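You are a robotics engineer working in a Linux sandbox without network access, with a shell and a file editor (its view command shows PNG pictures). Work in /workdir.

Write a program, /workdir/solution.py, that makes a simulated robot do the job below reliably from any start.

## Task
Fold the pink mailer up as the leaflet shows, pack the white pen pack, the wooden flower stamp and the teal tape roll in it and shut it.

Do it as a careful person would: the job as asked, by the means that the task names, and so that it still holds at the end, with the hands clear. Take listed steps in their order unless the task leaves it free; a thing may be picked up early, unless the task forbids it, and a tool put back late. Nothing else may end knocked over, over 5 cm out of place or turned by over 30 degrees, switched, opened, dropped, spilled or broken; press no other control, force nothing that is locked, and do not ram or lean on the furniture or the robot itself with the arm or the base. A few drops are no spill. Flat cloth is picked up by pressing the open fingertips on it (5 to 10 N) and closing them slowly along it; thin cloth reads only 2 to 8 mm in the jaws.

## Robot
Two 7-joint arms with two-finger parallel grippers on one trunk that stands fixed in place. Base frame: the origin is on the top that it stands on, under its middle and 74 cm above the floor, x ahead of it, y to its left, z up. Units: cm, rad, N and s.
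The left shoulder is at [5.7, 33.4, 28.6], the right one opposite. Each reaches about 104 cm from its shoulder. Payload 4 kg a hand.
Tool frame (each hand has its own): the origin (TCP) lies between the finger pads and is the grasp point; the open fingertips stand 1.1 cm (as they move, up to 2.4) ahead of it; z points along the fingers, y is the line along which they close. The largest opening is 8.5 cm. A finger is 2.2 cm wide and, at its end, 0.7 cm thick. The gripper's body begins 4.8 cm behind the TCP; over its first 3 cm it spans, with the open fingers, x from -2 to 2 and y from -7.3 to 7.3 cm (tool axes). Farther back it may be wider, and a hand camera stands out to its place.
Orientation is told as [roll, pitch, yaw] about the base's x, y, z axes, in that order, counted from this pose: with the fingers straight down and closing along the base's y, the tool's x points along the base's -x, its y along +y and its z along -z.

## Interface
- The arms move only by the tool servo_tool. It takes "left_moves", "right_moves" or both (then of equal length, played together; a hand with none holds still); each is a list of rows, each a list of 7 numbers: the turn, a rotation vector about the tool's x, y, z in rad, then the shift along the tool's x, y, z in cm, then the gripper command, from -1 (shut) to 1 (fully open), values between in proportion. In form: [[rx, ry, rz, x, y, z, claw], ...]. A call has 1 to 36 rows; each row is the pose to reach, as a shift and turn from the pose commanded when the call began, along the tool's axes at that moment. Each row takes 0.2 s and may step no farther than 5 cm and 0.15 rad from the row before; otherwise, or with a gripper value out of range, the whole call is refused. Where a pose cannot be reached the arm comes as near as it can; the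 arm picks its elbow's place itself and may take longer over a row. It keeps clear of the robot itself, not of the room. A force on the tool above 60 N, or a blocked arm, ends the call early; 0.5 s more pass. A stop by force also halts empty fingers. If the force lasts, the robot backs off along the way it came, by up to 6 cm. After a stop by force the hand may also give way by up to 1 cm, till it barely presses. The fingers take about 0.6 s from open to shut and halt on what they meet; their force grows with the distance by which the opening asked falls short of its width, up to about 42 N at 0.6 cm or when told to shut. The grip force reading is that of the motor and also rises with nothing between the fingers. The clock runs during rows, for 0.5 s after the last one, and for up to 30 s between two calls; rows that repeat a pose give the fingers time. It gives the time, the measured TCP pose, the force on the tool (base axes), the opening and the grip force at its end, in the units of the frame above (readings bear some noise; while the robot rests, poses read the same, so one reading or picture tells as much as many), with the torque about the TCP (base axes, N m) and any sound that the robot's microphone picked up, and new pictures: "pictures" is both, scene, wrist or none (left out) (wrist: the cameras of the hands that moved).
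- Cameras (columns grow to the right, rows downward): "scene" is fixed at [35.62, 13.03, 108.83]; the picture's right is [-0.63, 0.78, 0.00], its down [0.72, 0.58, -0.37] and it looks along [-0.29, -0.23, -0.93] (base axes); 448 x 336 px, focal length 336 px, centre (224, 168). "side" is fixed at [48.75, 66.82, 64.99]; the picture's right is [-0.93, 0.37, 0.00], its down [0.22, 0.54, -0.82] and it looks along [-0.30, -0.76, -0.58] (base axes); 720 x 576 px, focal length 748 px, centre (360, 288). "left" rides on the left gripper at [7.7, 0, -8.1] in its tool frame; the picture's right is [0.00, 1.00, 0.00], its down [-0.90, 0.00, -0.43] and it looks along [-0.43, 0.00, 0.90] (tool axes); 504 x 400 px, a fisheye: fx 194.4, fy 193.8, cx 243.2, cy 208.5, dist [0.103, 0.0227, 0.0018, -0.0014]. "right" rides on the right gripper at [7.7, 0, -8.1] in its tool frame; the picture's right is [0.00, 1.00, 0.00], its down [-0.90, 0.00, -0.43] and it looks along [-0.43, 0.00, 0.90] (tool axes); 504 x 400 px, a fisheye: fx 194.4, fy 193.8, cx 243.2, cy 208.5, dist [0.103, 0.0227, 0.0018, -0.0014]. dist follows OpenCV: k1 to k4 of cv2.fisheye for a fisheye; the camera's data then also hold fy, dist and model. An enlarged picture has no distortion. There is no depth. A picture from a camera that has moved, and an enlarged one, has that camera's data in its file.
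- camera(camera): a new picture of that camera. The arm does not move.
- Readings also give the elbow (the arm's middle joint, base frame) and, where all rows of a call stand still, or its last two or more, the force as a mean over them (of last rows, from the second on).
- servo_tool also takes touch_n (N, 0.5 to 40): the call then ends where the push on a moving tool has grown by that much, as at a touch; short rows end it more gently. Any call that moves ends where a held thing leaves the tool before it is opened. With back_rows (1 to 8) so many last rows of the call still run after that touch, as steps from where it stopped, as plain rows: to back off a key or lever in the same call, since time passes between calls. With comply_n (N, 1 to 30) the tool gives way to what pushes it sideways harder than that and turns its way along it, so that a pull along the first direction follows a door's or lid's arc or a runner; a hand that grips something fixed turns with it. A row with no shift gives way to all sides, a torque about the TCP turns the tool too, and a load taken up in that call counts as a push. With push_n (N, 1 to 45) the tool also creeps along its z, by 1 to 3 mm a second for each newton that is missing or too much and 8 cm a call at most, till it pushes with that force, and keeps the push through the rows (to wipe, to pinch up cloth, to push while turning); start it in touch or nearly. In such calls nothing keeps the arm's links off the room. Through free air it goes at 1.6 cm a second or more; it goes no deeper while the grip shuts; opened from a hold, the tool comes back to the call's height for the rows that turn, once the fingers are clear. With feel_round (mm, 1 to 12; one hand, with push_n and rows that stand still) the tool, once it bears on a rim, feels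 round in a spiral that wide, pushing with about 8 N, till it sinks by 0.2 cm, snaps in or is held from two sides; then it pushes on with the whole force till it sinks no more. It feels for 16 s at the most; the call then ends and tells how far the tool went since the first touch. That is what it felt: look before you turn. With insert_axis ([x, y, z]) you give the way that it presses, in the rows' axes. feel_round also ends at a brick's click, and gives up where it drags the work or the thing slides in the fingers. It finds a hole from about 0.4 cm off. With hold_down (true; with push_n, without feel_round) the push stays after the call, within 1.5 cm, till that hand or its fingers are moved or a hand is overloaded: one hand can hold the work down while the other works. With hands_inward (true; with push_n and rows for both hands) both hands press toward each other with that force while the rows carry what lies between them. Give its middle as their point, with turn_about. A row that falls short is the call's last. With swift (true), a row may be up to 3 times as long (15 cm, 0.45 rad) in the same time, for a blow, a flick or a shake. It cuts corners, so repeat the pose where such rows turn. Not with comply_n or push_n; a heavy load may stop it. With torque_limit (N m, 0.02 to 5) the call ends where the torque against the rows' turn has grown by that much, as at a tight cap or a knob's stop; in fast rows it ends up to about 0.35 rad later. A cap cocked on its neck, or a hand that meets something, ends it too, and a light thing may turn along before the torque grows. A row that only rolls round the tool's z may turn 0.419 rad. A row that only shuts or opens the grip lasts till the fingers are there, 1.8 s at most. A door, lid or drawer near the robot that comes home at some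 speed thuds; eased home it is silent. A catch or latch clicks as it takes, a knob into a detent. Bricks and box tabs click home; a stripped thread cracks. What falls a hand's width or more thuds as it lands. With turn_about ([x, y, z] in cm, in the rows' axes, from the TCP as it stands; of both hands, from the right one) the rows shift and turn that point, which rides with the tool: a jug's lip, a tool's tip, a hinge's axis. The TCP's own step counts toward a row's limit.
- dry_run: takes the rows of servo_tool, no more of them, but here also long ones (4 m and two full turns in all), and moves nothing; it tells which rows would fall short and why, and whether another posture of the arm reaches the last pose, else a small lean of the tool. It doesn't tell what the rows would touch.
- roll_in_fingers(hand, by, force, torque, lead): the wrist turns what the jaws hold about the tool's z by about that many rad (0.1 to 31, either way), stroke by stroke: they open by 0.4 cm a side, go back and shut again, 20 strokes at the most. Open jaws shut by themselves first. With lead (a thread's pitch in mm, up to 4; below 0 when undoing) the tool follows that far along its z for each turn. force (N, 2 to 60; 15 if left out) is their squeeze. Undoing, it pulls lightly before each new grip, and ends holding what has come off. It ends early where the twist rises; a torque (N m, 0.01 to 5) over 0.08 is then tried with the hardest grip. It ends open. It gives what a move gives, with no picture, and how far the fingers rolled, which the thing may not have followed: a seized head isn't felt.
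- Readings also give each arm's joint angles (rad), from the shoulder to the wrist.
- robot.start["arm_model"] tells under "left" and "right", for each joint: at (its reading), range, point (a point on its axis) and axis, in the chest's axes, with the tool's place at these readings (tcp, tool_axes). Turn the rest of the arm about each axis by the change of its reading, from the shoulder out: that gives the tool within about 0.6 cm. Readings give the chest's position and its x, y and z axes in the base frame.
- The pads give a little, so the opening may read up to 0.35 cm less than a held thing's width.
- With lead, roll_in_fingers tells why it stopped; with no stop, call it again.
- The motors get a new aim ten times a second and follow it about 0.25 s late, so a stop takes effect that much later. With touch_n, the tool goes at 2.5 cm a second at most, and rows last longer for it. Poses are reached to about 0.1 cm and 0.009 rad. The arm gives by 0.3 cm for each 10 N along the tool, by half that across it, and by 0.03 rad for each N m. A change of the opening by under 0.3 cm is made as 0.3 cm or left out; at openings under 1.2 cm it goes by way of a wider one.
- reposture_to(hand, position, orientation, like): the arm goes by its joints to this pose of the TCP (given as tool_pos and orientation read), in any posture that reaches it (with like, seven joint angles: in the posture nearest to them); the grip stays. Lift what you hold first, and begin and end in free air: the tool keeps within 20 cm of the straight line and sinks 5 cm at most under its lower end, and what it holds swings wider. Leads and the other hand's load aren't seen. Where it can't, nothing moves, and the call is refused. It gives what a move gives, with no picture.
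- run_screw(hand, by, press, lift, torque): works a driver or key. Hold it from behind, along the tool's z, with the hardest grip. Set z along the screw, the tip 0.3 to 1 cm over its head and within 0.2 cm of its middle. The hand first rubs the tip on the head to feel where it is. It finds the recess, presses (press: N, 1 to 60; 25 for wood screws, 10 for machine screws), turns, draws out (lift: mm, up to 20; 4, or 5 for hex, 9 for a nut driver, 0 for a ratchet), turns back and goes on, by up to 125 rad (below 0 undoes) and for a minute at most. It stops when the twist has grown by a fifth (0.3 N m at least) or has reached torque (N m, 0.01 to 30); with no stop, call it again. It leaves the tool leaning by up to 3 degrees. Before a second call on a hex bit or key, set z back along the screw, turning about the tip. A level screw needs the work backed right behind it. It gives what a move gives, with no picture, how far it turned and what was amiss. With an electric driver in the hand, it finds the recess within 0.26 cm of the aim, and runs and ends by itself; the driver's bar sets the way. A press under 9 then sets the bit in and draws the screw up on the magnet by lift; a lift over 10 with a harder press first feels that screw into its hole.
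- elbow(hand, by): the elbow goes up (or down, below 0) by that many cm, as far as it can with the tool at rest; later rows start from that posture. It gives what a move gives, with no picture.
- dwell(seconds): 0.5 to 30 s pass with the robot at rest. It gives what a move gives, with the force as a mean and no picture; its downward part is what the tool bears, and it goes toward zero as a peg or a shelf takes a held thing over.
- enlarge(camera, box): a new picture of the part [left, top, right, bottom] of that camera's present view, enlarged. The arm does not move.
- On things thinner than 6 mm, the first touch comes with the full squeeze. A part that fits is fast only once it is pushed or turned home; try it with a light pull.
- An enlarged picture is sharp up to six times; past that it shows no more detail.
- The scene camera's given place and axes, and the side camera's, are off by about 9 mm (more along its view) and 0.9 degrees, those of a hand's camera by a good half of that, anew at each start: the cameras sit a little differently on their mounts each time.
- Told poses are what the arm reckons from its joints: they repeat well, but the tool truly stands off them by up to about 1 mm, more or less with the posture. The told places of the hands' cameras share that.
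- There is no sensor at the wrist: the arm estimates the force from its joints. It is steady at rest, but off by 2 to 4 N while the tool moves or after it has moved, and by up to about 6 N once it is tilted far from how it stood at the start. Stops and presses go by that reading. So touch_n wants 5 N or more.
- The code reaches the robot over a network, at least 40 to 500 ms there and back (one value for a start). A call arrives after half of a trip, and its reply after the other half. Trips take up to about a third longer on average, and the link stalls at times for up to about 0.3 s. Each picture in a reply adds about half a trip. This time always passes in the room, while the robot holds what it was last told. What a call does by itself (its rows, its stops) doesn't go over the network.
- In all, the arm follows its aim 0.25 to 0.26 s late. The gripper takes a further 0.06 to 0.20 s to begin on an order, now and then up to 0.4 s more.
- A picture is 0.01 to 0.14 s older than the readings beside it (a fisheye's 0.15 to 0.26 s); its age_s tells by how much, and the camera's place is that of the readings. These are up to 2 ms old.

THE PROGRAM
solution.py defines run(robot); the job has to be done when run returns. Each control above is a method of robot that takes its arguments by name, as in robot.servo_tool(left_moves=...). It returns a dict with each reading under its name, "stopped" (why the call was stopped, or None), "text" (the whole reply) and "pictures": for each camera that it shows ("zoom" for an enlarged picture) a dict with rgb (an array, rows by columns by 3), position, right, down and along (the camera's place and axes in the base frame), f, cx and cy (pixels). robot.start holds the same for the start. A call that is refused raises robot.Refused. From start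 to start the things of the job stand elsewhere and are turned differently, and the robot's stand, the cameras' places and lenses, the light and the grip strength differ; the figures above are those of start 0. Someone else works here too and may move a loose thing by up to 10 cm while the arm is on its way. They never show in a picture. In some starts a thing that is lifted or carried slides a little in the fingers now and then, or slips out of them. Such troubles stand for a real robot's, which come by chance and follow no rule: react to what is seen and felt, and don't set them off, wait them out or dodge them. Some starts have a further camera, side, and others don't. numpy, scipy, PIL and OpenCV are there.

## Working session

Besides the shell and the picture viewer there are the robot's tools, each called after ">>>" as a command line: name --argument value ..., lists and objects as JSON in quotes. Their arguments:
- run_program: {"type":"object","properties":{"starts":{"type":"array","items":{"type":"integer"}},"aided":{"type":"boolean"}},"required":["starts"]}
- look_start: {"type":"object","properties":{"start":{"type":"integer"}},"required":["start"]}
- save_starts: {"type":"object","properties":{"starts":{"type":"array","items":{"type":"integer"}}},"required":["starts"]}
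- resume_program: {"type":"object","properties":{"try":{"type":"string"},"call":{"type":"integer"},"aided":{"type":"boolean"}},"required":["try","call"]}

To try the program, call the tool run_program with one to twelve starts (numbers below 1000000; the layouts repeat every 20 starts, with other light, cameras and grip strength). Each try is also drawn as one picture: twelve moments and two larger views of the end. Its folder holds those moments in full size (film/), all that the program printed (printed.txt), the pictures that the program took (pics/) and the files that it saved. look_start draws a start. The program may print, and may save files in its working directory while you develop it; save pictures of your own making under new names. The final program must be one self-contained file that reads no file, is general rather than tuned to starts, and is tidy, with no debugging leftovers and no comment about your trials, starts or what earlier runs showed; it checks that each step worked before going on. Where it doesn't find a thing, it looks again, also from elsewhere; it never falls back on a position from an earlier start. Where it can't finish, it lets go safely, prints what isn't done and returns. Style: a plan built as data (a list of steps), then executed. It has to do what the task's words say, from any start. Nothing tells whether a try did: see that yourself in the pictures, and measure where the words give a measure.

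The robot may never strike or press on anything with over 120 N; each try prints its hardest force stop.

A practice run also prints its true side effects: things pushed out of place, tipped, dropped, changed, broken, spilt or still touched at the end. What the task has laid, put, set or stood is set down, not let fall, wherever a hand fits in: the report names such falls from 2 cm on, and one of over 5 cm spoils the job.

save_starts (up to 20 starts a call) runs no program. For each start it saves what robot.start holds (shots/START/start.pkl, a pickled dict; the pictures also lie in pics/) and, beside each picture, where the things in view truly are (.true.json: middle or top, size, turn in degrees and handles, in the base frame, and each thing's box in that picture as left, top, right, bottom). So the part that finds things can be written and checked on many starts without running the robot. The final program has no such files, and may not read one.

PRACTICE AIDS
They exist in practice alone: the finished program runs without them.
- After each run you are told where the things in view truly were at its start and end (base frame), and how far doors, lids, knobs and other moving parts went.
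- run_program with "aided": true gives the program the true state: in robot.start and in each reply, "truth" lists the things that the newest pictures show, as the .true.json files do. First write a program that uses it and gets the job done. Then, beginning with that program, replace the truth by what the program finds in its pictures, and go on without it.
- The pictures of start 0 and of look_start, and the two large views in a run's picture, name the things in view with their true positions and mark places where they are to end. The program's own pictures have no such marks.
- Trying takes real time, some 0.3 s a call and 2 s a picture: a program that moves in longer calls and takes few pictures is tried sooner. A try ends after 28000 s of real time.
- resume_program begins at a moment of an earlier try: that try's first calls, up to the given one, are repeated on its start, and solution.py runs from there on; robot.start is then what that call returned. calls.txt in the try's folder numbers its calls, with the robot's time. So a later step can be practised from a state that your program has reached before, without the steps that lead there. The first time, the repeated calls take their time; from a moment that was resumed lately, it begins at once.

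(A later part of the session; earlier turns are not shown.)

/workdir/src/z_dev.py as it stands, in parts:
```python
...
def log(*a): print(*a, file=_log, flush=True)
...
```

>>> run_program --starts '[300,301,302,303,304,305,306,307,308,310]' --aided true

```text
start 300: the program ran to its end; ended at 657 s after 478 calls; force stops 0; side effects: none; picture: runs/059_start300/film.png
truly, at the start (base frame, cm): pink mailer middle [10.1, -16.1, 0.2], turned 94.0 degrees; white pen pack middle [5.1, 19.5, 1.8], turned 92.0 degrees; pink mailer inside top [9.7, -16.2, 0.3], turned 94.0 degrees; wooden flower stamp middle [18.0, 17.9, 1.8], turned -178.0 degrees; teal tape roll middle [25.5, 21.7, 1.7], turned 92.0 degrees; pink mailer front wall middle [18.8, -15.5, 0.2], turned to -0.0 degrees (shut 90.0, open 0.0); pink mailer right front ear middle [17.9, -4.3, 0.2], turned to -0.0 degrees (shut 90.0, open 0.0); pink mailer left front ear middle [19.5, -26.8, 0.2], turned to -0.0 degrees (shut 90.0, open 0.0); order board middle [13.1, 19.7, 0.5], turned 92.0 degrees
truly, at the end (base frame, cm): pink mailer middle [26.1, -7.9, 0.2], turned 103.0 degrees; white pen pack middle [28.2, -7.1, 1.2], turned -163.0 degrees; pink mailer inside top [25.7, -8.0, 0.3], turned 103.0 degrees; wooden flower stamp middle [22.0, -3.5, 1.2], turned -167.0 degrees; teal tape roll middle [23.6, -9.9, 1.1], turned 80.0 degrees; pink mailer right wall top middle [24.1, 0.9, 7.5], turned to 81.0 degrees (shut 90.0, open 0.0); pink mailer right front ear middle [26.9, 1.5, 3.7], turned to 89.5 degrees (shut 90.0, open 0.0); pink mailer right lid wing middle [24.4, 0.1, 5.4], turned to 89.1 degrees (shut 90.0, open 0.0); pink mailer right outer wall middle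 [24.0, 1.2, 3.8], turned to 89.7 degrees (shut 90.0, open 0.0); pink mailer right inner wall middle [24.2, 0.5, 4.0], turned to 98.3 degrees (shut 90.0, open 0.0); pink mailer right back ear middle [21.4, 0.2, 3.6], turned to 89.5 degrees (shut 90.0, open 0.0); pink mailer lid middle [26.1, -7.9, 8.1], turned to 81.8 degrees (shut 90.0, open 0.0); pink mailer tuck flap middle [30.9, -6.8, 5.4], turned to 97.1 degrees (shut 90.0, open 0.0); pink mailer left wall top middle [28.2, -16.7, 7.5], turned to 84.5 degrees (shut 90.0, open 0.0); pink mailer front wall middle [31.2, -6.7, 3.8], turned to 89.3 degrees (shut 90.0, open 0.0); pink mailer left front ear middle [31.0, -16.0, 3.7], turned to 89.6 degrees (shut 90.0, open 0.0)
truly, parts that move: pink mailer front wall turns from 90 (shut) to 0 (open) degrees: -0 at the start, -6.9 to 90.7 on the way, 89.3 at the end; pink mailer right front ear turns from 90 (shut) to 0 (open) degrees: -0 at the start, -0 to 156.5 on the way, 89.5 at the end; pink mailer left front ear turns from 90 (shut) to 0 (open) degrees: -0 at the start, -0.1 to 159.5 on the way, 89.6 at the end; pink mailer left outer wall turns from 90 (shut) to 0 (open) degrees: -0 at the start, -0 to 90.4 on the way, 89.7 at the end; pink mailer left wall top turns from 90 (shut) to 0 (open) degrees: 0 at the start, 0 to 99.3 on the way, 84.5 at the end; pink mailer left inner wall turns from 90 (shut) to 0 (open) degrees: 0 at the start, 0 to 110.5 on the way, 94.9 at the end; pink mailer left back ear turns from 90 (shut) to 0 (open) degrees: 0 at the start, -30.6 to 161.1 on the way, 89.6 at the end; pink mailer back wall turns from 90 (shut) to 0 (open) degrees: -0 at the start, -0.1 to 147.9 on the way, 91 at the end

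start 301: the program ran to its end; ended at 638 s after 407 calls; force stops 0; side effects: none; picture: runs/059_start301/film.png
truly, at the start (base frame, cm): pink mailer middle [24.4, -22.8, 0.2], turned 100.0 degrees; white pen pack middle [8.0, 16.2, 1.8], turned 82.0 degrees; pink mailer inside top [24.0, -22.9, 0.3], turned 100.0 degrees; wooden flower stamp middle [20.4, 12.4, 1.8], turned 172.0 degrees; teal tape roll middle [28.5, 14.7, 1.7], turned 82.0 degrees; pink mailer left front ear middle [34.9, -32.4, 0.2], turned to -0.0 degrees (shut 90.0, open 0.0); pink mailer front wall middle [33.1, -21.3, 0.2], turned to -0.0 degrees (shut 90.0, open 0.0); pink mailer left outer wall middle [26.7, -35.6, 0.2], turned to -0.0 degrees (shut 90.0, open 0.0); pink mailer right front ear middle [31.0, -10.2, 0.2], turned to -0.0 degrees (shut 90.0, open 0.0); pink mailer left wall top middle [27.4, -39.5, 0.2], turned to 0.0 degrees (shut 90.0, open 0.0); pink mailer left inner wall middle [28.0, -43.4, 0.2], turned to 0.0 degrees (shut 90.0, open 0.0); pink mailer right inner wall middle [20.8, -2.2, 0.2], turned to 0.0 degrees (shut 90.0, open 0.0); pink mailer right wall top middle [21.5, -6.1, 0.2], turned to 0.0 degrees (shut 90.0, open 0.0); order board middle [15.9, 15.1, 0.5], turned 82.0 degrees; pink mailer right outer wall middle [22.2, -10.0, 0.2], turned to -0.0 degrees (shut 90.0, open 0.0); pink mailer left back ear middle [17.9, -35.4, 0.2], turned to 0.0 degrees (shut 90.0, open 0.0)
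truly, at the end (base frame, cm): pink mailer middle [24.1, -10.8, 0.2], turned 101.0 degrees; white pen pack middle [8.0, 16.2, 1.8], turned 82.0 degrees; pink mailer inside top [23.7, -10.8, 0.3], turned 101.0 degrees; wooden flower stamp middle [20.4, 12.4, 1.8], turned 172.0 degrees; teal tape roll middle [28.5, 14.7, 1.7], turned 82.0 degrees; pink mailer right wall top middle [21.4, 2.8, 6.2], turned to 49.3 degrees (shut 90.0, open 0.0); pink mailer right inner wall middle [22.1, -0.6, 7.6], turned to 62.3 degrees (shut 90.0, open 0.0); pink mailer right front ear middle [27.8, -0.8, 4.3], turned to 87.9 degrees (shut 90.0, open 0.0); pink mailer left wall top middle [26.8, -24.4, 6.1], turned to 43.2 degrees (shut 90.0, open 0.0); pink mailer right lid wing middle [14.9, -1.5, 12.2], turned to 0.0 degrees (shut 90.0, open 0.0); pink mailer left inner wall middle [26.2, -21.2, 7.8], turned to 65.1 degrees (shut 90.0, open 0.0); pink mailer left front ear middle [31.3, -18.5, 4.3], turned to 89.4 degrees (shut 90.0, open 0.0); pink mailer right outer wall middle [21.9, 0.6, 3.0], turned to 51.3 degrees (shut 90.0, open 0.0); pink mailer left outer wall middle [26.4, -22.2, 3.0], turned to 50.5 degrees (shut 90.0, open 0.0); pink mailer right back ear middle [18.9, -2.5, 4.0], turned to 86.4 degrees (shut 90.0, open 0.0); order board middle [15.9, 15.1, 0.5], turned 82.0 degrees
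truly, parts that move: pink mailer left front ear turns from 90 (shut) to 0 (open) degrees: -0 at the start, -0.1 to 158.3 on the way, 89.4 at the end; pink mailer front wall turns from 90 (shut) to 0 (open) degrees: -0 at the start, -5.8 to 90.2 on the way, 52 at the end; pink mailer left outer wall turns from 90 (shut) to 0 (open) degrees: -0 at the start, -0 to 90.4 on the way, 50.5 at the end; pink mailer right front ear turns from 90 (shut) to 0 (open) degrees: -0 at the start, -0 to 159.1 on the way, 87.9 at the end; pink mailer left wall top turns from 90 (shut) to 0 (open) degrees: 0 at the start, 0 to 81.3 on the way, 43.2 at the end; pink mailer left inner wall turns from 90 (shut) to 0 (open) degrees: 0 at the start, 0 to 109.8 on the way, 65.1 at the end; pink mailer right inner wall turns from 90 (shut) to 0 (open) degrees: 0 at the start, 0 to 109.8 on the way, 62.3 at the end; pink mailer right wall top turns from 90 (shut) to 0 (open) degrees: 0 at the start, 0 to 94.6 on the way, 49.3 at the end

start 302: the program ran to its end; ended at 852 s after 539 calls; force stops 0; side effects: mailer left dust is still touched; mailer left roll is still touched; picture: runs/059_start302/film.png
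truly, at the start (base frame, cm): pink mailer middle [22.9, -7.5, 0.2], turned 24.0 degrees; white pen pack middle [39.6, 27.8, 1.8], turned 35.0 degrees; pink mailer inside top [22.7, -7.1, 0.3], turned 24.0 degrees; wooden flower stamp middle [45.2, 16.2, 1.8], turned 125.0 degrees; teal tape roll middle [52.4, 11.8, 1.7], turned 35.0 degrees; pink mailer right front ear middle [36.7, -10.8, 0.2], turned to -0.0 degrees (shut 90.0, open 0.0); pink mailer right inner wall middle [41.9, 1.0, 0.2], turned to 0.0 degrees (shut 90.0, open 0.0); pink mailer right wall top middle [38.4, -0.6, 0.2], turned to 0.0 degrees (shut 90.0, open 0.0); pink mailer right outer wall middle [34.7, -2.2, 0.2], turned to -0.0 degrees (shut 90.0, open 0.0); order board middle [44.1, 21.3, 0.5], turned 35.0 degrees; pink mailer front wall middle [26.5, -15.5, 0.2], turned to -0.0 degrees (shut 90.0, open 0.0); yellow t-shirt middle [26.4, 45.8, 2.2], its own corners (two of the hem, then the upper outer ends) [[31.6, 43.9, 0.3], [25.7, 45.6, 0.2], [28.4, 52.4, 0.1], [21.4, 34.5, 0.1]], the middle of its top edge [20.7, 46.5, 0.2], 22% lying open; pink mailer right back ear middle [29.6, 5.0, 0.2], turned to 0.0 degrees (shut 90.0, open 0.0); pink mailer right lid wing middle [25.7, 12.8, 0.2], turned to 0.0 degrees (shut 90.0, open 0.0); pink mailer left front ear middle [16.1, -20.0, 0.2], turned to -0.0 degrees (shut 90.0, open 0.0); pink mailer back wall middle [19.3, 0.5, 0.2], turned to -0.0 degrees (shut 90.0, open 0.0)
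truly, at the end (base frame, cm): pink mailer middle [31.8, -3.1, 1.6], turned 131.0 degrees; white pen pack middle [32.5, -1.3, 2.7], turned 41.0 degrees; pink mailer inside top [31.6, -3.3, 1.7], turned 131.0 degrees; wooden flower stamp middle [26.9, -1.7, 3.3], turned -137.0 degrees; teal tape roll middle [32.1, -7.6, 2.0], turned 42.0 degrees; pink mailer left lid wing middle [38.9, -13.1, 9.3], turned to 5.3 degrees (shut 90.0, open 0.0); pink mailer left wall top middle [38.4, -10.7, 7.3], turned to 96.3 degrees (shut 90.0, open 0.0); pink mailer left outer wall middle [38.3, -10.5, 3.7], turned to 89.2 degrees (shut 90.0, open 0.0); pink mailer left inner wall middle [37.2, -9.2, 4.2], turned to 66.7 degrees (shut 90.0, open 0.0); pink mailer lid middle [31.9, -5.0, 11.2], turned to 64.3 degrees (shut 90.0, open 0.0); pink mailer back wall middle [28.1, -7.0, 5.2], turned to 86.4 degrees (shut 90.0, open 0.0); pink mailer front wall middle [36.1, -0.1, 5.1], turned to 89.4 degrees (shut 90.0, open 0.0); pink mailer tuck flap middle [37.2, -1.4, 16.1], turned to -21.8 degrees (shut 90.0, open 0.0); pink mailer right lid wing middle [24.8, 3.0, 12.9], turned to -1.4 degrees (shut 90.0, open 0.0); pink mailer right wall top middle [26.8, 2.8, 10.2], turned to 82.6 degrees (shut 90.0, open 0.0); pink mailer right inner wall middle [26.6, 3.0, 6.7], turned to 97.0 degrees (shut 90.0, open 0.0)
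truly, parts that move: pink mailer right front ear turns from 90 (shut) to 0 (open) degrees: -0 at the start, -0 to 155.2 on the way, 89.5 at the end; pink mailer right inner wall turns from 90 (shut) to 0 (open) degrees: 0 at the start, 0 to 110 on the way, 97 at the end; pink mailer right wall top turns from 90 (shut) to 0 (open) degrees: 0 at the start, -0.1 to 92.3 on the way, 82.6 at the end; pink mailer right outer wall turns from 90 (shut) to 0 (open) degrees: -0 at the start, -0.1 to 90.4 on the way, 89.6 at the end; pink mailer front wall turns from 90 (shut) to 0 (open) degrees: -0 at the start, -7.7 to 90.5 on the way, 89.4 at the end; pink mailer right back ear turns from 90 (shut) to 0 (open) degrees: 0 at the start, -27.9 to 156.5 on the way, 89.5 at the end; pink mailer right lid wing turns from 90 (shut) to 0 (open) degrees: 0 at the start, -1.9 to 1.5 on the way, -1.4 at the end; pink mailer left front ear turns from 90 (shut) to 0 (open) degrees: -0 at the start, -0 to 159.3 on the way, 89.4 at the end

start 303: the program ran to its end; ended at 718 s after 421 calls; force stops 0; side effects: mailer on the floor; picture: runs/059_start303/film.png
truly, at the start (base frame, cm): pink mailer middle [14.6, -15.4, 0.2], turned 54.0 degrees; white pen pack middle [1.2, 18.6, 1.8], turned 92.0 degrees; pink mailer inside top [14.2, -15.1, 0.3], turned 54.0 degrees; wooden flower stamp middle [14.1, 17.2, 1.8], turned -178.0 degrees; teal tape roll middle [21.6, 21.0, 1.7], turned 92.0 degrees; pink mailer right front ear middle [28.2, -11.3, 0.2], turned to -0.0 degrees (shut 90.0, open 0.0); pink mailer right inner wall middle [26.8, 1.6, 0.2], turned to 0.0 degrees (shut 90.0, open 0.0); pink mailer right wall top middle [24.5, -1.6, 0.2],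 turned to 0.0 degrees (shut 90.0, open 0.0); pink mailer right outer wall middle [22.2, -4.8, 0.2], turned to -0.0 degrees (shut 90.0, open 0.0); pink mailer front wall middle [21.7, -20.5, 0.2], turned to -0.0 degrees (shut 90.0, open 0.0)
truly, at the end (base frame, cm): pink mailer middle [39.6, -51.5, -73.8], turned 67.0 degrees; white pen pack middle [1.0, 18.5, 1.8], turned 92.0 degrees; pink mailer inside top [39.2, -51.3, -73.7], turned 67.0 degrees; wooden flower stamp middle [43.3, -47.1, -72.8], turned 153.0 degrees; teal tape roll middle [41.4, -54.1, -72.9], turned 89.0 degrees; order board middle [9.2, 19.0, 0.5], turned 92.0 degrees
truly, parts that move: pink mailer right front ear turns from 90 (shut) to 0 (open) degrees: -0 at the start, -0 to 156.6 on the way, 89.5 at the end; pink mailer right inner wall turns from 90 (shut) to 0 (open) degrees: 0 at the start, 0 to 107.1 on the way, 101 at the end; pink mailer right wall top turns from 90 (shut) to 0 (open) degrees: 0 at the start, 0 to 83.8 on the way, 78.3 at the end; pink mailer right outer wall turns from 90 (shut) to 0 (open) degrees: -0 at the start, -0 to 90.4 on the way, 89.7 at the end; pink mailer front wall turns from 90 (shut) to 0 (open) degrees: -0 at the start, -7.6 to 90.6 on the way, 90.1 at the end; pink mailer left front ear turns from 90 (shut) to 0 (open) degrees: -0 at the start, -0.1 to 154.9 on the way, 89.5 at the end; pink mailer left outer wall turns from 90 (shut) to 0 (open) degrees: -0 at the start, -0 to 90.4 on the way, 89.7 at the end; pink mailer back wall turns from 90 (shut) to 0 (open) degrees: -0 at the start, -0 to 147 on the way, 89.4 at the end

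start 304: the program ran to its end; ended at 442 s after 260 calls; force stops 0; side effects: mailer front is still touched; picture: runs/059_start304/film.png
truly, at the start (base frame, cm): pink mailer middle [21.9, -23.5, 0.2], turned 102.0 degrees; white pen pack middle [7.0, 16.0, 1.8], turned 93.0 degrees; pink mailer inside top [21.5, -23.6, 0.3], turned 102.0 degrees; wooden flower stamp middle [19.8, 14.6, 1.8], turned -177.0 degrees; teal tape roll middle [27.4, 18.5, 1.7], turned 93.0 degrees; pink mailer left front ear middle [32.6, -32.8, 0.2], turned to -0.0 degrees (shut 90.0, open 0.0); pink mailer front wall middle [30.5, -21.7, 0.2], turned to -0.0 degrees (shut 90.0, open 0.0); pink mailer right front ear middle [28.0, -10.7, 0.2], turned to -0.0 degrees (shut 90.0, open 0.0); pink mailer left outer wall middle [24.5, -36.3, 0.2], turned to -0.0 degrees (shut 90.0, open 0.0); pink mailer left wall top middle [25.3, -40.2, 0.2], turned to 0.0 degrees (shut 90.0, open 0.0); order board middle [14.9, 16.4, 0.5], turned 93.0 degrees; pink mailer left inner wall middle [26.1, -44.0, 0.2], turned to 0.0 degrees (shut 90.0, open 0.0); pink mailer right inner wall middle [17.6, -3.1, 0.2], turned to 0.0 degrees (shut 90.0, open 0.0); pink mailer right wall top middle [18.4, -6.9, 0.2], turned to 0.0 degrees (shut 90.0, open 0.0); pink mailer right outer wall middle [19.2, -10.8, 0.2], turned to -0.0 degrees (shut 90.0, open 0.0); pink mailer left back ear middle [15.7, -36.3, 0.2], turned to 0.0 degrees (shut 90.0, open 0.0)
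truly, at the end (base frame, cm): pink mailer middle [25.9, -7.9, 0.2], turned 104.0 degrees; white pen pack middle [7.0, 16.0, 1.8], turned 93.0 degrees; pink mailer inside top [25.5, -8.0, 0.3], turned 104.0 degrees; wooden flower stamp middle [19.8, 14.6, 1.8], turned -177.0 degrees; teal tape roll middle [27.4, 18.5, 1.7], turned 93.0 degrees; pink mailer right front ear middle [26.5, 1.6, 3.7], turned to 89.5 degrees (shut 90.0, open 0.0); pink mailer left inner wall middle [30.9, -28.1, 0.4], turned to 1.0 degrees (shut 90.0, open 0.0); pink mailer left wall top middle [30.0, -24.3, 0.2], turned to 1.0 degrees (shut 90.0, open 0.0); pink mailer right wall top middle [23.7, 0.9, 7.5], turned to 83.3 degrees (shut 90.0, open 0.0); pink mailer right inner wall middle [23.8, 0.5, 4.0], turned to 96.0 degrees (shut 90.0, open 0.0); pink mailer right outer wall middle [23.6, 1.2, 3.8], turned to 89.7 degrees (shut 90.0, open 0.0); pink mailer front wall middle [30.9, -6.6, 3.8], turned to 89.9 degrees (shut 90.0, open 0.0); pink mailer left outer wall middle [29.0, -20.5, 0.2], turned to 0.3 degrees (shut 90.0, open 0.0); pink mailer right back ear middle [20.9, 0.2, 3.7], turned to 89.5 degrees (shut 90.0, open 0.0); pink mailer left back ear middle [23.0, -20.1, 3.6], turned to -12.3 degrees (shut 90.0, open 0.0); pink mailer left front ear middle [30.8, -15.7, 3.7], turned to 95.0 degrees (shut 90.0, open 0.0)
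truly, parts that move: pink mailer left front ear turns from 90 (shut) to 0 (open) degrees: -0 at the start, -0.1 to 159.1 on the way, 95 at the end; pink mailer front wall turns from 90 (shut) to 0 (open) degrees: -0 at the start, -6.1 to 90.3 on the way, 89.9 at the end; pink mailer right front ear turns from 90 (shut) to 0 (open) degrees: -0 at the start, -0 to 157.3 on the way, 89.5 at the end; pink mailer left outer wall turns from 90 (shut) to 0 (open) degrees: -0 at the start, -0 to 3 on the way, 0.3 at the end; pink mailer left wall top turns from 90 (shut) to 0 (open) degrees: 0 at the start, 0 to 4.2 on the way, 1 at the end; pink mailer left inner wall turns from 90 (shut) to 0 (open) degrees: 0 at the start, 0 to 1.2 on the way, 1 at the end; pink mailer right inner wall turns from 90 (shut) to 0 (open) degrees: 0 at the start, 0 to 109.7 on the way, 96 at the end; pink mailer right wall top turns from 90 (shut) to 0 (open) degrees: 0 at the start, 0 to 93.6 on the way, 83.3 at the end

start 305: the program ran to its end; ended at 424 s after 258 calls; force stops 0; side effects: mailer front is still touched; picture: runs/059_start305/film.png
truly, at the start (base frame, cm): pink mailer middle [20.2, -19.2, 0.2], turned 70.0 degrees; white pen pack middle [8.3, 13.9, 1.8], turned 98.0 degrees; pink mailer inside top [19.9, -19.1, 0.3], turned 70.0 degrees; wooden flower stamp middle [21.3, 13.6, 1.8], turned -172.0 degrees; teal tape roll middle [28.4, 18.1, 1.7], turned 98.0 degrees; pink mailer right front ear middle [32.2, -11.6, 0.2], turned to -0.0 degrees (shut 90.0, open 0.0); pink mailer front wall middle [28.5, -22.2, 0.2], turned to -0.0 degrees (shut 90.0, open 0.0); pink mailer right outer wall middle [24.7, -7.0, 0.2], turned to -0.0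 degrees (shut 90.0, open 0.0); pink mailer right inner wall middle [27.4, 0.4, 0.2], turned to 0.0 degrees (shut 90.0, open 0.0); pink mailer right wall top middle [26.1, -3.3, 0.2], turned to 0.0 degrees (shut 90.0, open 0.0); pink mailer left front ear middle [24.5, -32.8, 0.2], turned to -0.0 degrees (shut 90.0, open 0.0); order board middle [16.2, 15.0, 0.5], turned 98.0 degrees; pink mailer right back ear middle [16.0, -5.6, 0.2], turned to 0.0 degrees (shut 90.0, open 0.0); pink mailer left outer wall middle [15.7, -31.4, 0.2], turned to -0.0 degrees (shut 90.0, open 0.0)
truly, at the end (base frame, cm): pink mailer middle [25.9, -7.9, 0.2], turned 104.0 degrees; white pen pack middle [8.3, 13.9, 1.8], turned 98.0 degrees; pink mailer inside top [25.5, -8.0, 0.3], turned 104.0 degrees; wooden flower stamp middle [21.3, 13.6, 1.8], turned -172.0 degrees; teal tape roll middle [28.4, 18.1, 1.7], turned 98.0 degrees; pink mailer right front ear middle [26.5, 1.5, 3.7], turned to 89.5 degrees (shut 90.0, open 0.0); pink mailer left inner wall middle [30.9, -28.2, 0.3], turned to 0.3 degrees (shut 90.0, open 0.0); pink mailer left wall top middle [30.0, -24.4, 0.2], turned to 1.0 degrees (shut 90.0, open 0.0); pink mailer right wall top middle [23.7, 0.8, 7.5], turned to 82.7 degrees (shut 90.0, open 0.0); pink mailer right inner wall middle [23.8, 0.5, 4.0], turned to 96.7 degrees (shut 90.0, open 0.0); pink mailer right outer wall middle [23.6, 1.2, 3.8], turned to 89.7 degrees (shut 90.0, open 0.0); pink mailer front wall middle [30.9, -6.7, 3.8], turned to 90.0 degrees (shut 90.0, open 0.0); pink mailer left outer wall middle [29.0, -20.5, 0.2], turned to 0.3 degrees (shut 90.0, open 0.0); pink mailer right back ear middle [20.8, 0.1, 3.7], turned to 89.5 degrees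 (shut 90.0, open 0.0); pink mailer left back ear middle [23.0, -20.2, 3.6], turned to -14.2 degrees (shut 90.0, open 0.0); pink mailer left front ear middle [30.8, -15.7, 3.7], turned to 96.4 degrees (shut 90.0, open 0.0)
truly, parts that move: pink mailer right front ear turns from 90 (shut) to 0 (open) degrees: -0 at the start, -0 to 157 on the way, 89.5 at the end; pink mailer front wall turns from 90 (shut) to 0 (open) degrees: -0 at the start, -6.2 to 90.3 on the way, 90 at the end; pink mailer right outer wall turns from 90 (shut) to 0 (open) degrees: -0 at the start, -0.1 to 90.4 on the way, 89.7 at the end; pink mailer right inner wall turns from 90 (shut) to 0 (open) degrees: 0 at the start, 0 to 109 on the way, 96.7 at the end; pink mailer right wall top turns from 90 (shut) to 0 (open) degrees: 0 at the start, 0 to 94.5 on the way, 82.7 at the end; pink mailer left front ear turns from 90 (shut) to 0 (open) degrees: -0 at the start, -0 to 160.8 on the way, 96.4 at the end; pink mailer right back ear turns from 90 (shut) to 0 (open) degrees: 0 at the start, -32.2 to 156.6 on the way, 89.5 at the end; pink mailer left outer wall turns from 90 (shut) to 0 (open) degrees: -0 at the start, -0 to 3 on the way, 0.3 at the end

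start 306: the program ran to its end; ended at 443 s after 299 calls; force stops 0; side effects: mailer front is still touched; picture: runs/059_start306/film.png
truly, at the start (base frame, cm): pink mailer middle [24.2, -20.0, 0.2], turned 83.0 degrees; white pen pack middle [8.7, 17.9, 1.8], turned 87.0 degrees; pink mailer inside top [23.8, -20.0, 0.3], turned 83.0 degrees; wooden flower stamp middle [21.3, 15.1, 1.8], turned 177.0 degrees; teal tape roll middle [29.2, 18.1, 1.7], turned 87.0 degrees; pink mailer front wall middle [32.9, -21.1, 0.2], turned to -0.0 degrees (shut 90.0, open 0.0); pink mailer left front ear middle [31.4, -32.3, 0.2], turned to -0.0 degrees (shut 90.0, open 0.0); pink mailer right front ear middle [34.1, -9.9, 0.2], turned to -0.0 degrees (shut 90.0, open 0.0); pink mailer right inner wall middle [26.7, 0.7, 0.2], turned to 0.0 degrees (shut 90.0, open 0.0); pink mailer left outer wall middle [22.6, -32.9, 0.2], turned to -0.0 degrees (shut 90.0, open 0.0); pink mailer right outer wall middle [25.8, -7.1, 0.2], turned to -0.0 degrees (shut 90.0, open 0.0); pink mailer left wall top middle [22.1, -36.9, 0.2], turned to 0.0 degrees (shut 90.0, open 0.0); pink mailer right wall top middle [26.3, -3.2, 0.2], turned to 0.0 degrees (shut 90.0, open 0.0); order board middle [16.7, 17.4, 0.5], turned 87.0 degrees; pink mailer left inner wall middle [21.6, -40.7, 0.2], turned to 0.0 degrees (shut 90.0, open 0.0); pink mailer back wall middle [15.4, -18.9, 0.2], turned to -0.0 degrees (shut 90.0, open 0.0)
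truly, at the end (base frame, cm): pink mailer middle [25.9, -7.8, 0.2], turned 104.0 degrees; white pen pack middle [8.7, 17.9, 1.8], turned 87.0 degrees; pink mailer inside top [25.5, -7.9, 0.3], turned 104.0 degrees; wooden flower stamp middle [21.3, 15.1, 1.8], turned 177.0 degrees; teal tape roll middle [29.2, 18.1, 1.7], turned 87.0 degrees; pink mailer right front ear middle [26.5, 1.6, 3.7], turned to 89.5 degrees (shut 90.0, open 0.0); pink mailer left inner wall middle [30.9, -28.1, 0.3], turned to 0.9 degrees (shut 90.0, open 0.0); pink mailer left wall top middle [30.0, -24.3, 0.2], turned to 0.9 degrees (shut 90.0, open 0.0); pink mailer right wall top middle [23.7, 0.9, 7.5], turned to 83.2 degrees (shut 90.0, open 0.0); pink mailer right inner wall middle [23.8, 0.6, 4.0], turned to 96.1 degrees (shut 90.0, open 0.0); pink mailer right outer wall middle [23.7, 1.2, 3.8], turned to 89.7 degrees (shut 90.0, open 0.0); pink mailer front wall middle [30.9, -6.6, 3.8], turned to 90.0 degrees (shut 90.0, open 0.0); pink mailer left outer wall middle [29.1, -20.4, 0.2], turned to 0.2 degrees (shut 90.0, open 0.0); pink mailer right back ear middle [20.9, 0.2, 3.7], turned to 89.5 degrees (shut 90.0, open 0.0); pink mailer left back ear middle [22.9, -20.1, 3.6], turned to -16.3 degrees (shut 90.0, open 0.0); pink mailer left front ear middle [30.8, -15.7, 3.7], turned to 94.0 degrees (shut 90.0, open 0.0)
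truly, parts that move: pink mailer front wall turns from 90 (shut) to 0 (open) degrees: -0 at the start, -6.9 to 90.3 on the way, 90 at the end; pink mailer left front ear turns from 90 (shut) to 0 (open) degrees: -0 at the start, -0.1 to 157.6 on the way, 94 at the end; pink mailer right front ear turns from 90 (shut) to 0 (open) degrees: -0 at the start, -0 to 159.1 on the way, 89.5 at the end; pink mailer right inner wall turns from 90 (shut) to 0 (open) degrees: 0 at the start, 0 to 110.1 on the way, 96.1 at the end; pink mailer left outer wall turns from 90 (shut) to 0 (open) degrees: -0 at the start, -0 to 3 on the way, 0.2 at the end; pink mailer right outer wall turns from 90 (shut) to 0 (open) degrees: -0 at the start, -0 to 90.4 on the way, 89.7 at the end; pink mailer left wall top turns from 90 (shut) to 0 (open) degrees: 0 at the start, 0 to 4.1 on the way, 0.9 at the end; pink mailer right wall top turns from 90 (shut) to 0 (open) degrees: 0 at the start, 0 to 92.9 on the way, 83.2 at the end

start 307: the program ran to its end; ended at 497 s after 299 calls; force stops 0; side effects: mailer right inner is still touched; picture: runs/059_start307/film.png
truly, at the start (base frame, cm): pink mailer middle [22.4, -19.7, 0.2], turned 72.0 degrees; white pen pack middle [9.0, 14.7, 1.8], turned 95.0 degrees; pink mailer inside top [22.0, -19.5, 0.3], turned 72.0 degrees; wooden flower stamp middle [21.9, 14.0, 1.8], turned -175.0 degrees; teal tape roll middle [29.3, 18.2, 1.7], turned 95.0 degrees; pink mailer front wall middle [30.7, -22.3, 0.2], turned to -0.0 degrees (shut 90.0, open 0.0); pink mailer left front ear middle [27.2, -33.0, 0.2], turned to -0.0 degrees (shut 90.0, open 0.0); pink mailer right front ear middle [34.0, -11.5, 0.2],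 turned to -0.0 degrees (shut 90.0, open 0.0); pink mailer right inner wall middle [28.6, 0.2, 0.2], turned to 0.0 degrees (shut 90.0, open 0.0); pink mailer right wall top middle [27.5, -3.5, 0.2], turned to 0.0 degrees (shut 90.0, open 0.0); order board middle [17.0, 15.5, 0.5], turned 95.0 degrees; pink mailer left outer wall middle [18.4, -32.1, 0.2], turned to -0.0 degrees (shut 90.0, open 0.0); pink mailer left wall top middle [17.2, -35.9, 0.2], turned to 0.0 degrees (shut 90.0, open 0.0); pink mailer right outer wall middle [26.3, -7.3, 0.2], turned to -0.0 degrees (shut 90.0, open 0.0); pink mailer left inner wall middle [16.1, -39.6, 0.2], turned to 0.0 degrees (shut 90.0, open 0.0); pink mailer back wall middle [13.9, -17.0, 0.2], turned to -0.0 degrees (shut 90.0, open 0.0)
truly, at the end (base frame, cm): pink mailer middle [23.8, -5.4, 0.2], turned 112.0 degrees; white pen pack middle [9.0, 14.7, 1.8], turned 95.0 degrees; pink mailer inside top [23.4, -5.5, 0.3], turned 112.0 degrees; wooden flower stamp middle [21.9, 14.0, 1.8], turned -175.0 degrees; teal tape roll middle [29.3, 18.2, 1.7], turned 95.0 degrees; pink mailer right inner wall middle [20.7, 2.1, 7.3], turned to 79.1 degrees (shut 90.0, open 0.0); pink mailer right front ear middle [25.5, 5.1, 4.3], turned to 88.7 degrees (shut 90.0, open 0.0); pink mailer front wall middle [30.7, -2.6, 3.0], turned to 51.1 degrees (shut 90.0, open 0.0); pink mailer right outer wall middle [19.8, 4.4, 3.6], turned to 70.1 degrees (shut 90.0, open 0.0); pink mailer right wall top middle [19.4, 5.5, 7.4], turned to 36.1 degrees (shut 90.0, open 0.0); pink mailer right back ear middle [17.3, -0.6, 3.7], turned to 156.5 degrees (shut 90.0, open 0.0); pink mailer back wall middle [19.0, -7.3, 3.8], turned to 90.2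 degrees (shut 90.0, open 0.0); pink mailer lid middle [19.1, -7.3, 12.5], turned to 0.1 degrees (shut 90.0, open 0.0); pink mailer right lid wing middle [14.9, 2.7, 12.4], turned to -1.1 degrees (shut 90.0, open 0.0); pink mailer left front ear middle [32.3, -11.5, 4.3], turned to 93.1 degrees (shut 90.0, open 0.0); pink mailer tuck flap middle [19.1, -7.3, 20.7], turned to -0.1 degrees (shut 90.0, open 0.0)
truly, parts that move: pink mailer front wall turns from 90 (shut) to 0 (open) degrees: -0 at the start, -7.5 to 90.2 on the way, 51.1 at the end; pink mailer left front ear turns from 90 (shut) to 0 (open) degrees: -0 at the start, -0.1 to 158.6 on the way, 93.1 at the end; pink mailer right front ear turns from 90 (shut) to 0 (open) degrees: -0 at the start, -0 to 158.4 on the way, 88.7 at the end; pink mailer right inner wall turns from 90 (shut) to 0 (open) degrees: 0 at the start, 0 to 109.4 on the way, 79.1 at the end; pink mailer right wall top turns from 90 (shut) to 0 (open) degrees: 0 at the start, 0 to 91.8 on the way, 36.1 at the end; pink mailer left outer wall turns from 90 (shut) to 0 (open) degrees: -0 at the start, -0 to 3 on the way, 0 at the end; pink mailer left wall top turns from 90 (shut) to 0 (open) degrees: 0 at the start, 0 to 3.9 on the way, 0.8 at the end; pink mailer right outer wall turns from 90 (shut) to 0 (open) degrees: -0 at the start, -0 to 90.4 on the way, 70.1 at the end

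start 308: the program ran to its end; ended at 411 s after 268 calls; force stops 0; side effects: none; picture: runs/059_start308/film.png
truly, at the start (base frame, cm): pink mailer middle [13.0, -16.6, 0.2], turned 125.0 degrees; white pen pack middle [2.1, 18.0, 1.8], turned 95.0 degrees; pink mailer inside top [12.7, -16.8, 0.3], turned 125.0 degrees; wooden flower stamp middle [15.1, 17.2, 1.8], turned -175.0 degrees; teal tape roll middle [22.4, 21.4, 1.7], turned 95.0 degrees; pink mailer left front ear middle [26.6, -20.9, 0.2], turned to -0.0 degrees (shut 90.0, open 0.0); pink mailer front wall middle [20.2, -11.6, 0.2], turned to -0.0 degrees (shut 90.0, open 0.0); pink mailer left outer wall middle [20.5, -27.3, 0.2], turned to -0.0 degrees (shut 90.0, open 0.0); pink mailer left wall top middle [22.8, -30.5, 0.2], turned to 0.0 degrees (shut 90.0, open 0.0); pink mailer left inner wall middle [25.0, -33.7, 0.2], turned to 0.0 degrees (shut 90.0, open 0.0)
truly, at the end (base frame, cm): pink mailer middle [25.6, -19.1, 0.2], turned 75.0 degrees; white pen pack middle [2.1, 18.0, 1.8], turned 95.0 degrees; pink mailer inside top [25.2, -19.0, 0.3], turned 75.0 degrees; wooden flower stamp middle [15.1, 17.2, 1.8], turned -175.0 degrees; teal tape roll middle [22.4, 21.4, 1.7], turned 95.0 degrees; pink mailer right front ear middle [33.5, -11.8, 4.3], turned to 88.5 degrees (shut 90.0, open 0.0); pink mailer front wall middle [32.8, -21.0, 2.9], turned to 49.7 degrees (shut 90.0, open 0.0); pink mailer right inner wall middle [28.6, -8.4, 7.1], turned to 65.7 degrees (shut 90.0, open 0.0); pink mailer right outer wall middle [28.8, -7.6, 2.7], turned to 44.8 degrees (shut 90.0, open 0.0); pink mailer right back ear middle [24.7, -9.2, 4.0], turned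 to 82.5 degrees (shut 90.0, open 0.0); pink mailer right wall top middle [29.5, -5.1, 5.7], turned to 51.4 degrees (shut 90.0, open 0.0); pink mailer back wall middle [20.0, -17.5, 3.8], turned to 79.5 degrees (shut 90.0, open 0.0); pink mailer right lid wing middle [21.4, -6.6, 12.2], turned to -1.4 degrees (shut 90.0, open 0.0); pink mailer lid middle [18.6, -17.1, 12.3], turned to 1.1 degrees (shut 90.0, open 0.0); pink mailer left front ear middle [29.8, -31.9, 2.8], turned to -0.0 degrees (shut 90.0, open 0.0); pink mailer left outer wall middle [22.2, -31.6, 0.2], turned to 0.0 degrees (shut 90.0, open 0.0)
truly, parts that move: pink mailer left front ear turns from 90 (shut) to 0 (open) degrees: -0 at the start, -0.1 to -0 on the way, -0 at the end; pink mailer front wall turns from 90 (shut) to 0 (open) degrees: -0 at the start, -5.5 to 90.9 on the way, 49.7 at the end; pink mailer left outer wall turns from 90 (shut) to 0 (open) degrees: -0 at the start, -0 to 3 on the way, 0 at the end; pink mailer left wall top turns from 90 (shut) to 0 (open) degrees: 0 at the start, 0 to 4.5 on the way, 0.9 at the end; pink mailer left inner wall turns from 90 (shut) to 0 (open) degrees: 0 at the start, 0 to 1.1 on the way, 1.1 at the end; pink mailer left back ear turns from 90 (shut) to 0 (open) degrees: 0 at the start, -30.4 to 0.1 on the way, -13.4 at the end; pink mailer back wall turns from 90 (shut) to 0 (open) degrees: -0 at the start, -0.3 to 147.9 on the way, 79.5 at the end; pink mailer left lid wing turns from 90 (shut) to 0 (open) degrees: 0 at the start, 0 to 0.1 on the way, 0.1 at the end

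start 310: the program ran to its end; ended at 592 s after 491 calls; force stops 0; side effects: white pen pack was let fall 2 cm into its place; picture: runs/059_start310/film.png
truly, at the start (base frame, cm): pink mailer middle [24.8, -22.1, 0.2], turned 107.0 degrees; white pen pack middle [7.7, 16.7, 1.8], turned 90.0 degrees; pink mailer inside top [24.4, -22.2, 0.3], turned 107.0 degrees; wooden flower stamp middle [20.5, 14.8, 1.8], turned -180.0 degrees; teal tape roll middle [28.2, 18.3, 1.7], turned 90.0 degrees; pink mailer left front ear middle [36.4, -30.3, 0.2], turned to -0.0 degrees (shut 90.0, open 0.0); pink mailer front wall middle [33.1, -19.5, 0.2], turned to -0.0 degrees (shut 90.0, open 0.0); pink mailer left outer wall middle [28.6, -34.5, 0.2], turned to -0.0 degrees (shut 90.0, open 0.0); pink mailer left wall top middle [29.8, -38.3, 0.2], turned to 0.0 degrees (shut 90.0, open 0.0); order board middle [15.7, 16.7, 0.5], turned 90.0 degrees; pink mailer left inner wall middle [30.9, -42.0, 0.2], turned to 0.0 degrees (shut 90.0, open 0.0); pink mailer right front ear middle [29.7, -8.7, 0.2], turned to -0.0 degrees (shut 90.0, open 0.0); pink mailer right inner wall middle [18.6, -2.1, 0.2], turned to 0.0 degrees (shut 90.0, open 0.0); pink mailer right wall top middle [19.8, -5.8, 0.2], turned to 0.0 degrees (shut 90.0, open 0.0); pink mailer left back ear middle [19.8, -35.4, 0.2], turned to 0.0 degrees (shut 90.0, open 0.0); pink mailer right outer wall middle [20.9, -9.6, 0.2], turned to -0.0 degrees (shut 90.0, open 0.0)
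truly, at the end (base frame, cm): pink mailer middle [25.5, -5.2, 0.2], turned 103.0 degrees; white pen pack middle [27.1, -3.8, 1.2], turned -167.0 degrees; pink mailer inside top [25.1, -5.3, 0.3], turned 103.0 degrees; wooden flower stamp middle [21.7, -1.3, 1.2], turned -167.0 degrees; teal tape roll middle [23.7, -8.1, 1.1], turned 84.0 degrees; pink mailer right wall top middle [23.5, 3.6, 7.4], turned to 92.8 degrees (shut 90.0, open 0.0); pink mailer right lid wing middle [23.9, 2.9, 5.7], turned to 89.6 degrees (shut 90.0, open 0.0); pink mailer right front ear middle [26.5, 4.3, 3.8], turned to 89.4 degrees (shut 90.0, open 0.0); pink mailer right outer wall middle [23.4, 3.9, 3.8], turned to 89.6 degrees (shut 90.0, open 0.0); pink mailer right inner wall middle [23.6, 3.2, 3.9], turned to 86.7 degrees (shut 90.0, open 0.0); pink mailer tuck flap middle [30.2, -4.1, 6.0], turned to 98.6 degrees (shut 90.0, open 0.0); pink mailer lid middle [25.4, -5.2, 8.4], turned to 78.5 degrees (shut 90.0, open 0.0); pink mailer right back ear middle [20.7, 2.9, 3.6], turned to 89.5 degrees (shut 90.0, open 0.0); pink mailer front wall middle [30.7, -4.0, 3.8], turned to 86.7 degrees (shut 90.0, open 0.0); pink mailer left wall top middle [27.5, -14.1, 7.5], turned to 83.1 degrees (shut 90.0, open 0.0); order board middle [15.7, 16.7, 0.5], turned 90.0 degrees
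truly, parts that move: pink mailer left front ear turns from 90 (shut) to 0 (open) degrees: -0 at the start, -0.1 to 157.6 on the way, 89.9 at the end; pink mailer front wall turns from 90 (shut) to 0 (open) degrees: -0 at the start, -6.3 to 91.1 on the way, 86.7 at the end; pink mailer left outer wall turns from 90 (shut) to 0 (open) degrees: -0 at the start, -0 to 90.5 on the way, 89 at the end; pink mailer left wall top turns from 90 (shut) to 0 (open) degrees: 0 at the start, 0 to 99.2 on the way, 83.1 at the end; pink mailer left inner wall turns from 90 (shut) to 0 (open) degrees: 0 at the start, 0 to 109.5 on the way, 80 at the end; pink mailer right front ear turns from 90 (shut) to 0 (open) degrees: -0 at the start, -0 to 159.9 on the way, 89.4 at the end; pink mailer right inner wall turns from 90 (shut) to 0 (open) degrees: 0 at the start, 0 to 109.2 on the way, 86.7 at the end; pink mailer right wall top turns from 90 (shut) to 0 (open) degrees: 0 at the start, 0 to 93.8 on the way, 92.8 at the end
```

```bash
cd /workdir && cat > sum.sh <<'E'
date; for d in runs/$1*; do echo "${d#runs/} $(grep '^==' $d/log.txt | tail -1) $(grep real $d/log.txt | cut -c1-9)"; awk '/^==/{s=$2} /FAIL|RETRY/{print "  " s, $0}' $d/log.txt | sed 's/RETRY Trying again: //; s/stops so far.*//; s/ \[(.*//' | cut -c1-${2:-110}; done
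E
sh sum.sh 059
```

```text
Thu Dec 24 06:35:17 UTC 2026
059_start300 == END 478 real 1866
  10 the ear stands out | right joints allow a turn about the tool's z of: [5.236, -3.84]
  10 the ear stands out | right joints allow a turn about the tool's z of: [5.236, -3.84]
059_start301 == 14 set the open box ready #370 593s real 1870
  8 the wall's tab is not home | left joints allow a turn about the tool's z of: [4.538, -2.793]
  9 the fingers missed the card | left joints allow a turn about the tool's z of: [3.142, -4.538]
  13 the wall's tab is not home | right joints allow a turn about the tool's z of: [3.84, -4.887]
  13 the wall's tab is not home | right joints allow a turn about the tool's z of: [3.84, -4.887]
  14 the mailer is not to be seen | left joints allow a turn about the tool's z of: [3.491, -4.538]
  14 the mailer is not to be seen | 
  14 the mailer is not to be seen | 
  14 FAIL Failed('the mailer is not to be seen')
059_start302 == 20 crease the flap #451 722s real 2145
  13 the wall's tab is not home | right joints allow a turn about the tool's z of: [3.84, -4.887]
  20 the fingers missed the card | left joints allow a turn about the tool's z of: [3.142, -1.571]
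  20 the fingers missed the card | left joints allow a turn about the tool's z of: [4.363, -2.793]
  20 the fingers missed the card | left joints allow a turn about the tool's z of: [4.538, -2.618]
  20 FAIL Failed('the fingers missed the card')
059_start303 == 17 pack the white pen pack #349 601s real 1887
  13 the wall's tab is not home | right joints allow a turn about the tool's z of: [3.84, -4.887]
  17 the mailer is not to be seen | right joints allow a turn about the tool's z of: [5.411, -3.491]
  17 the mailer is not to be seen | 
  17 the mailer is not to be seen | 
  17 FAIL Failed('the mailer is not to be seen')
059_start304 == 10 fold in the second front ear #179 300s real 1299
  10 the ear stands out | right joints allow a turn about the tool's z of: [5.236, -3.84]
  10 the ear stands out | right joints allow a turn about the tool's z of: [5.236, -3.84]
  10 the ear stands out | right joints allow a turn about the tool's z of: [5.236, -3.84]
  10 FAIL Failed('the ear stands out')
059_start305 == 10 fold in the second front ear #177 286s real 1216
  10 the ear stands out | right joints allow a turn about the tool's z of: [5.236, -3.84]
  10 the ear stands out | right joints allow a turn about the tool's z of: [5.236, -3.84]
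  10 the ear stands out | right joints allow a turn about the tool's z of: [5.236, -3.84]
  10 FAIL Failed('the ear stands out')
059_start306 == 10 fold in the second front ear #218 316s real 1409
  8 the wall's tab is not home | left joints allow a turn about the tool's z of: [4.538, -2.793]
  10 the ear stands out | right joints allow a turn about the tool's z of: [5.236, -3.84]
  10 the ear stands out | right joints allow a turn about the tool's z of: [5.236, -3.84]
  10 the ear stands out | right joints allow a turn about the tool's z of: [5.236, -3.84]
  10 FAIL Failed('the ear stands out')
059_start307 == 10 fold in the second front ear #229 376s real 1501
  8 the wall's tab is not home | left joints allow a turn about the tool's z of: [4.538, -2.793]
  10 the ear stands out | right joints allow a turn about the tool's z of: [5.236, -3.84]
  10 the ear stands out | right joints allow a turn about the tool's z of: [5.236, -3.84]
  10 the ear stands out | right joints allow a turn about the tool's z of: [5.236, -3.84]
  10 FAIL Failed('the fingers missed the card')
059_start308 == 9 hold the front wall up for the second end #205 316s real 1147
  8 the wall's tab is not home | left joints allow a turn about the tool's z of: [4.538, -2.793]
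  9 the mailer is not to be seen | left joints allow a turn about the tool's z of: [3.142, -4.538]
  9 the mailer is not to be seen | left joints allow a turn about the tool's z of: [2.618, -4.712]
  9 the mailer is not to be seen | left joints allow a turn about the tool's z of: [2.967, -4.712]
  9 FAIL Failed('the fingers missed the card')
059_start310 == END 491 real 1792
  13 the wall's tab is not home | right joints allow a turn about the tool's z of: [3.84, -4.887]
  18 the wing stands out | right joints allow a turn about the tool's z of: [3.491, -4.712]
```

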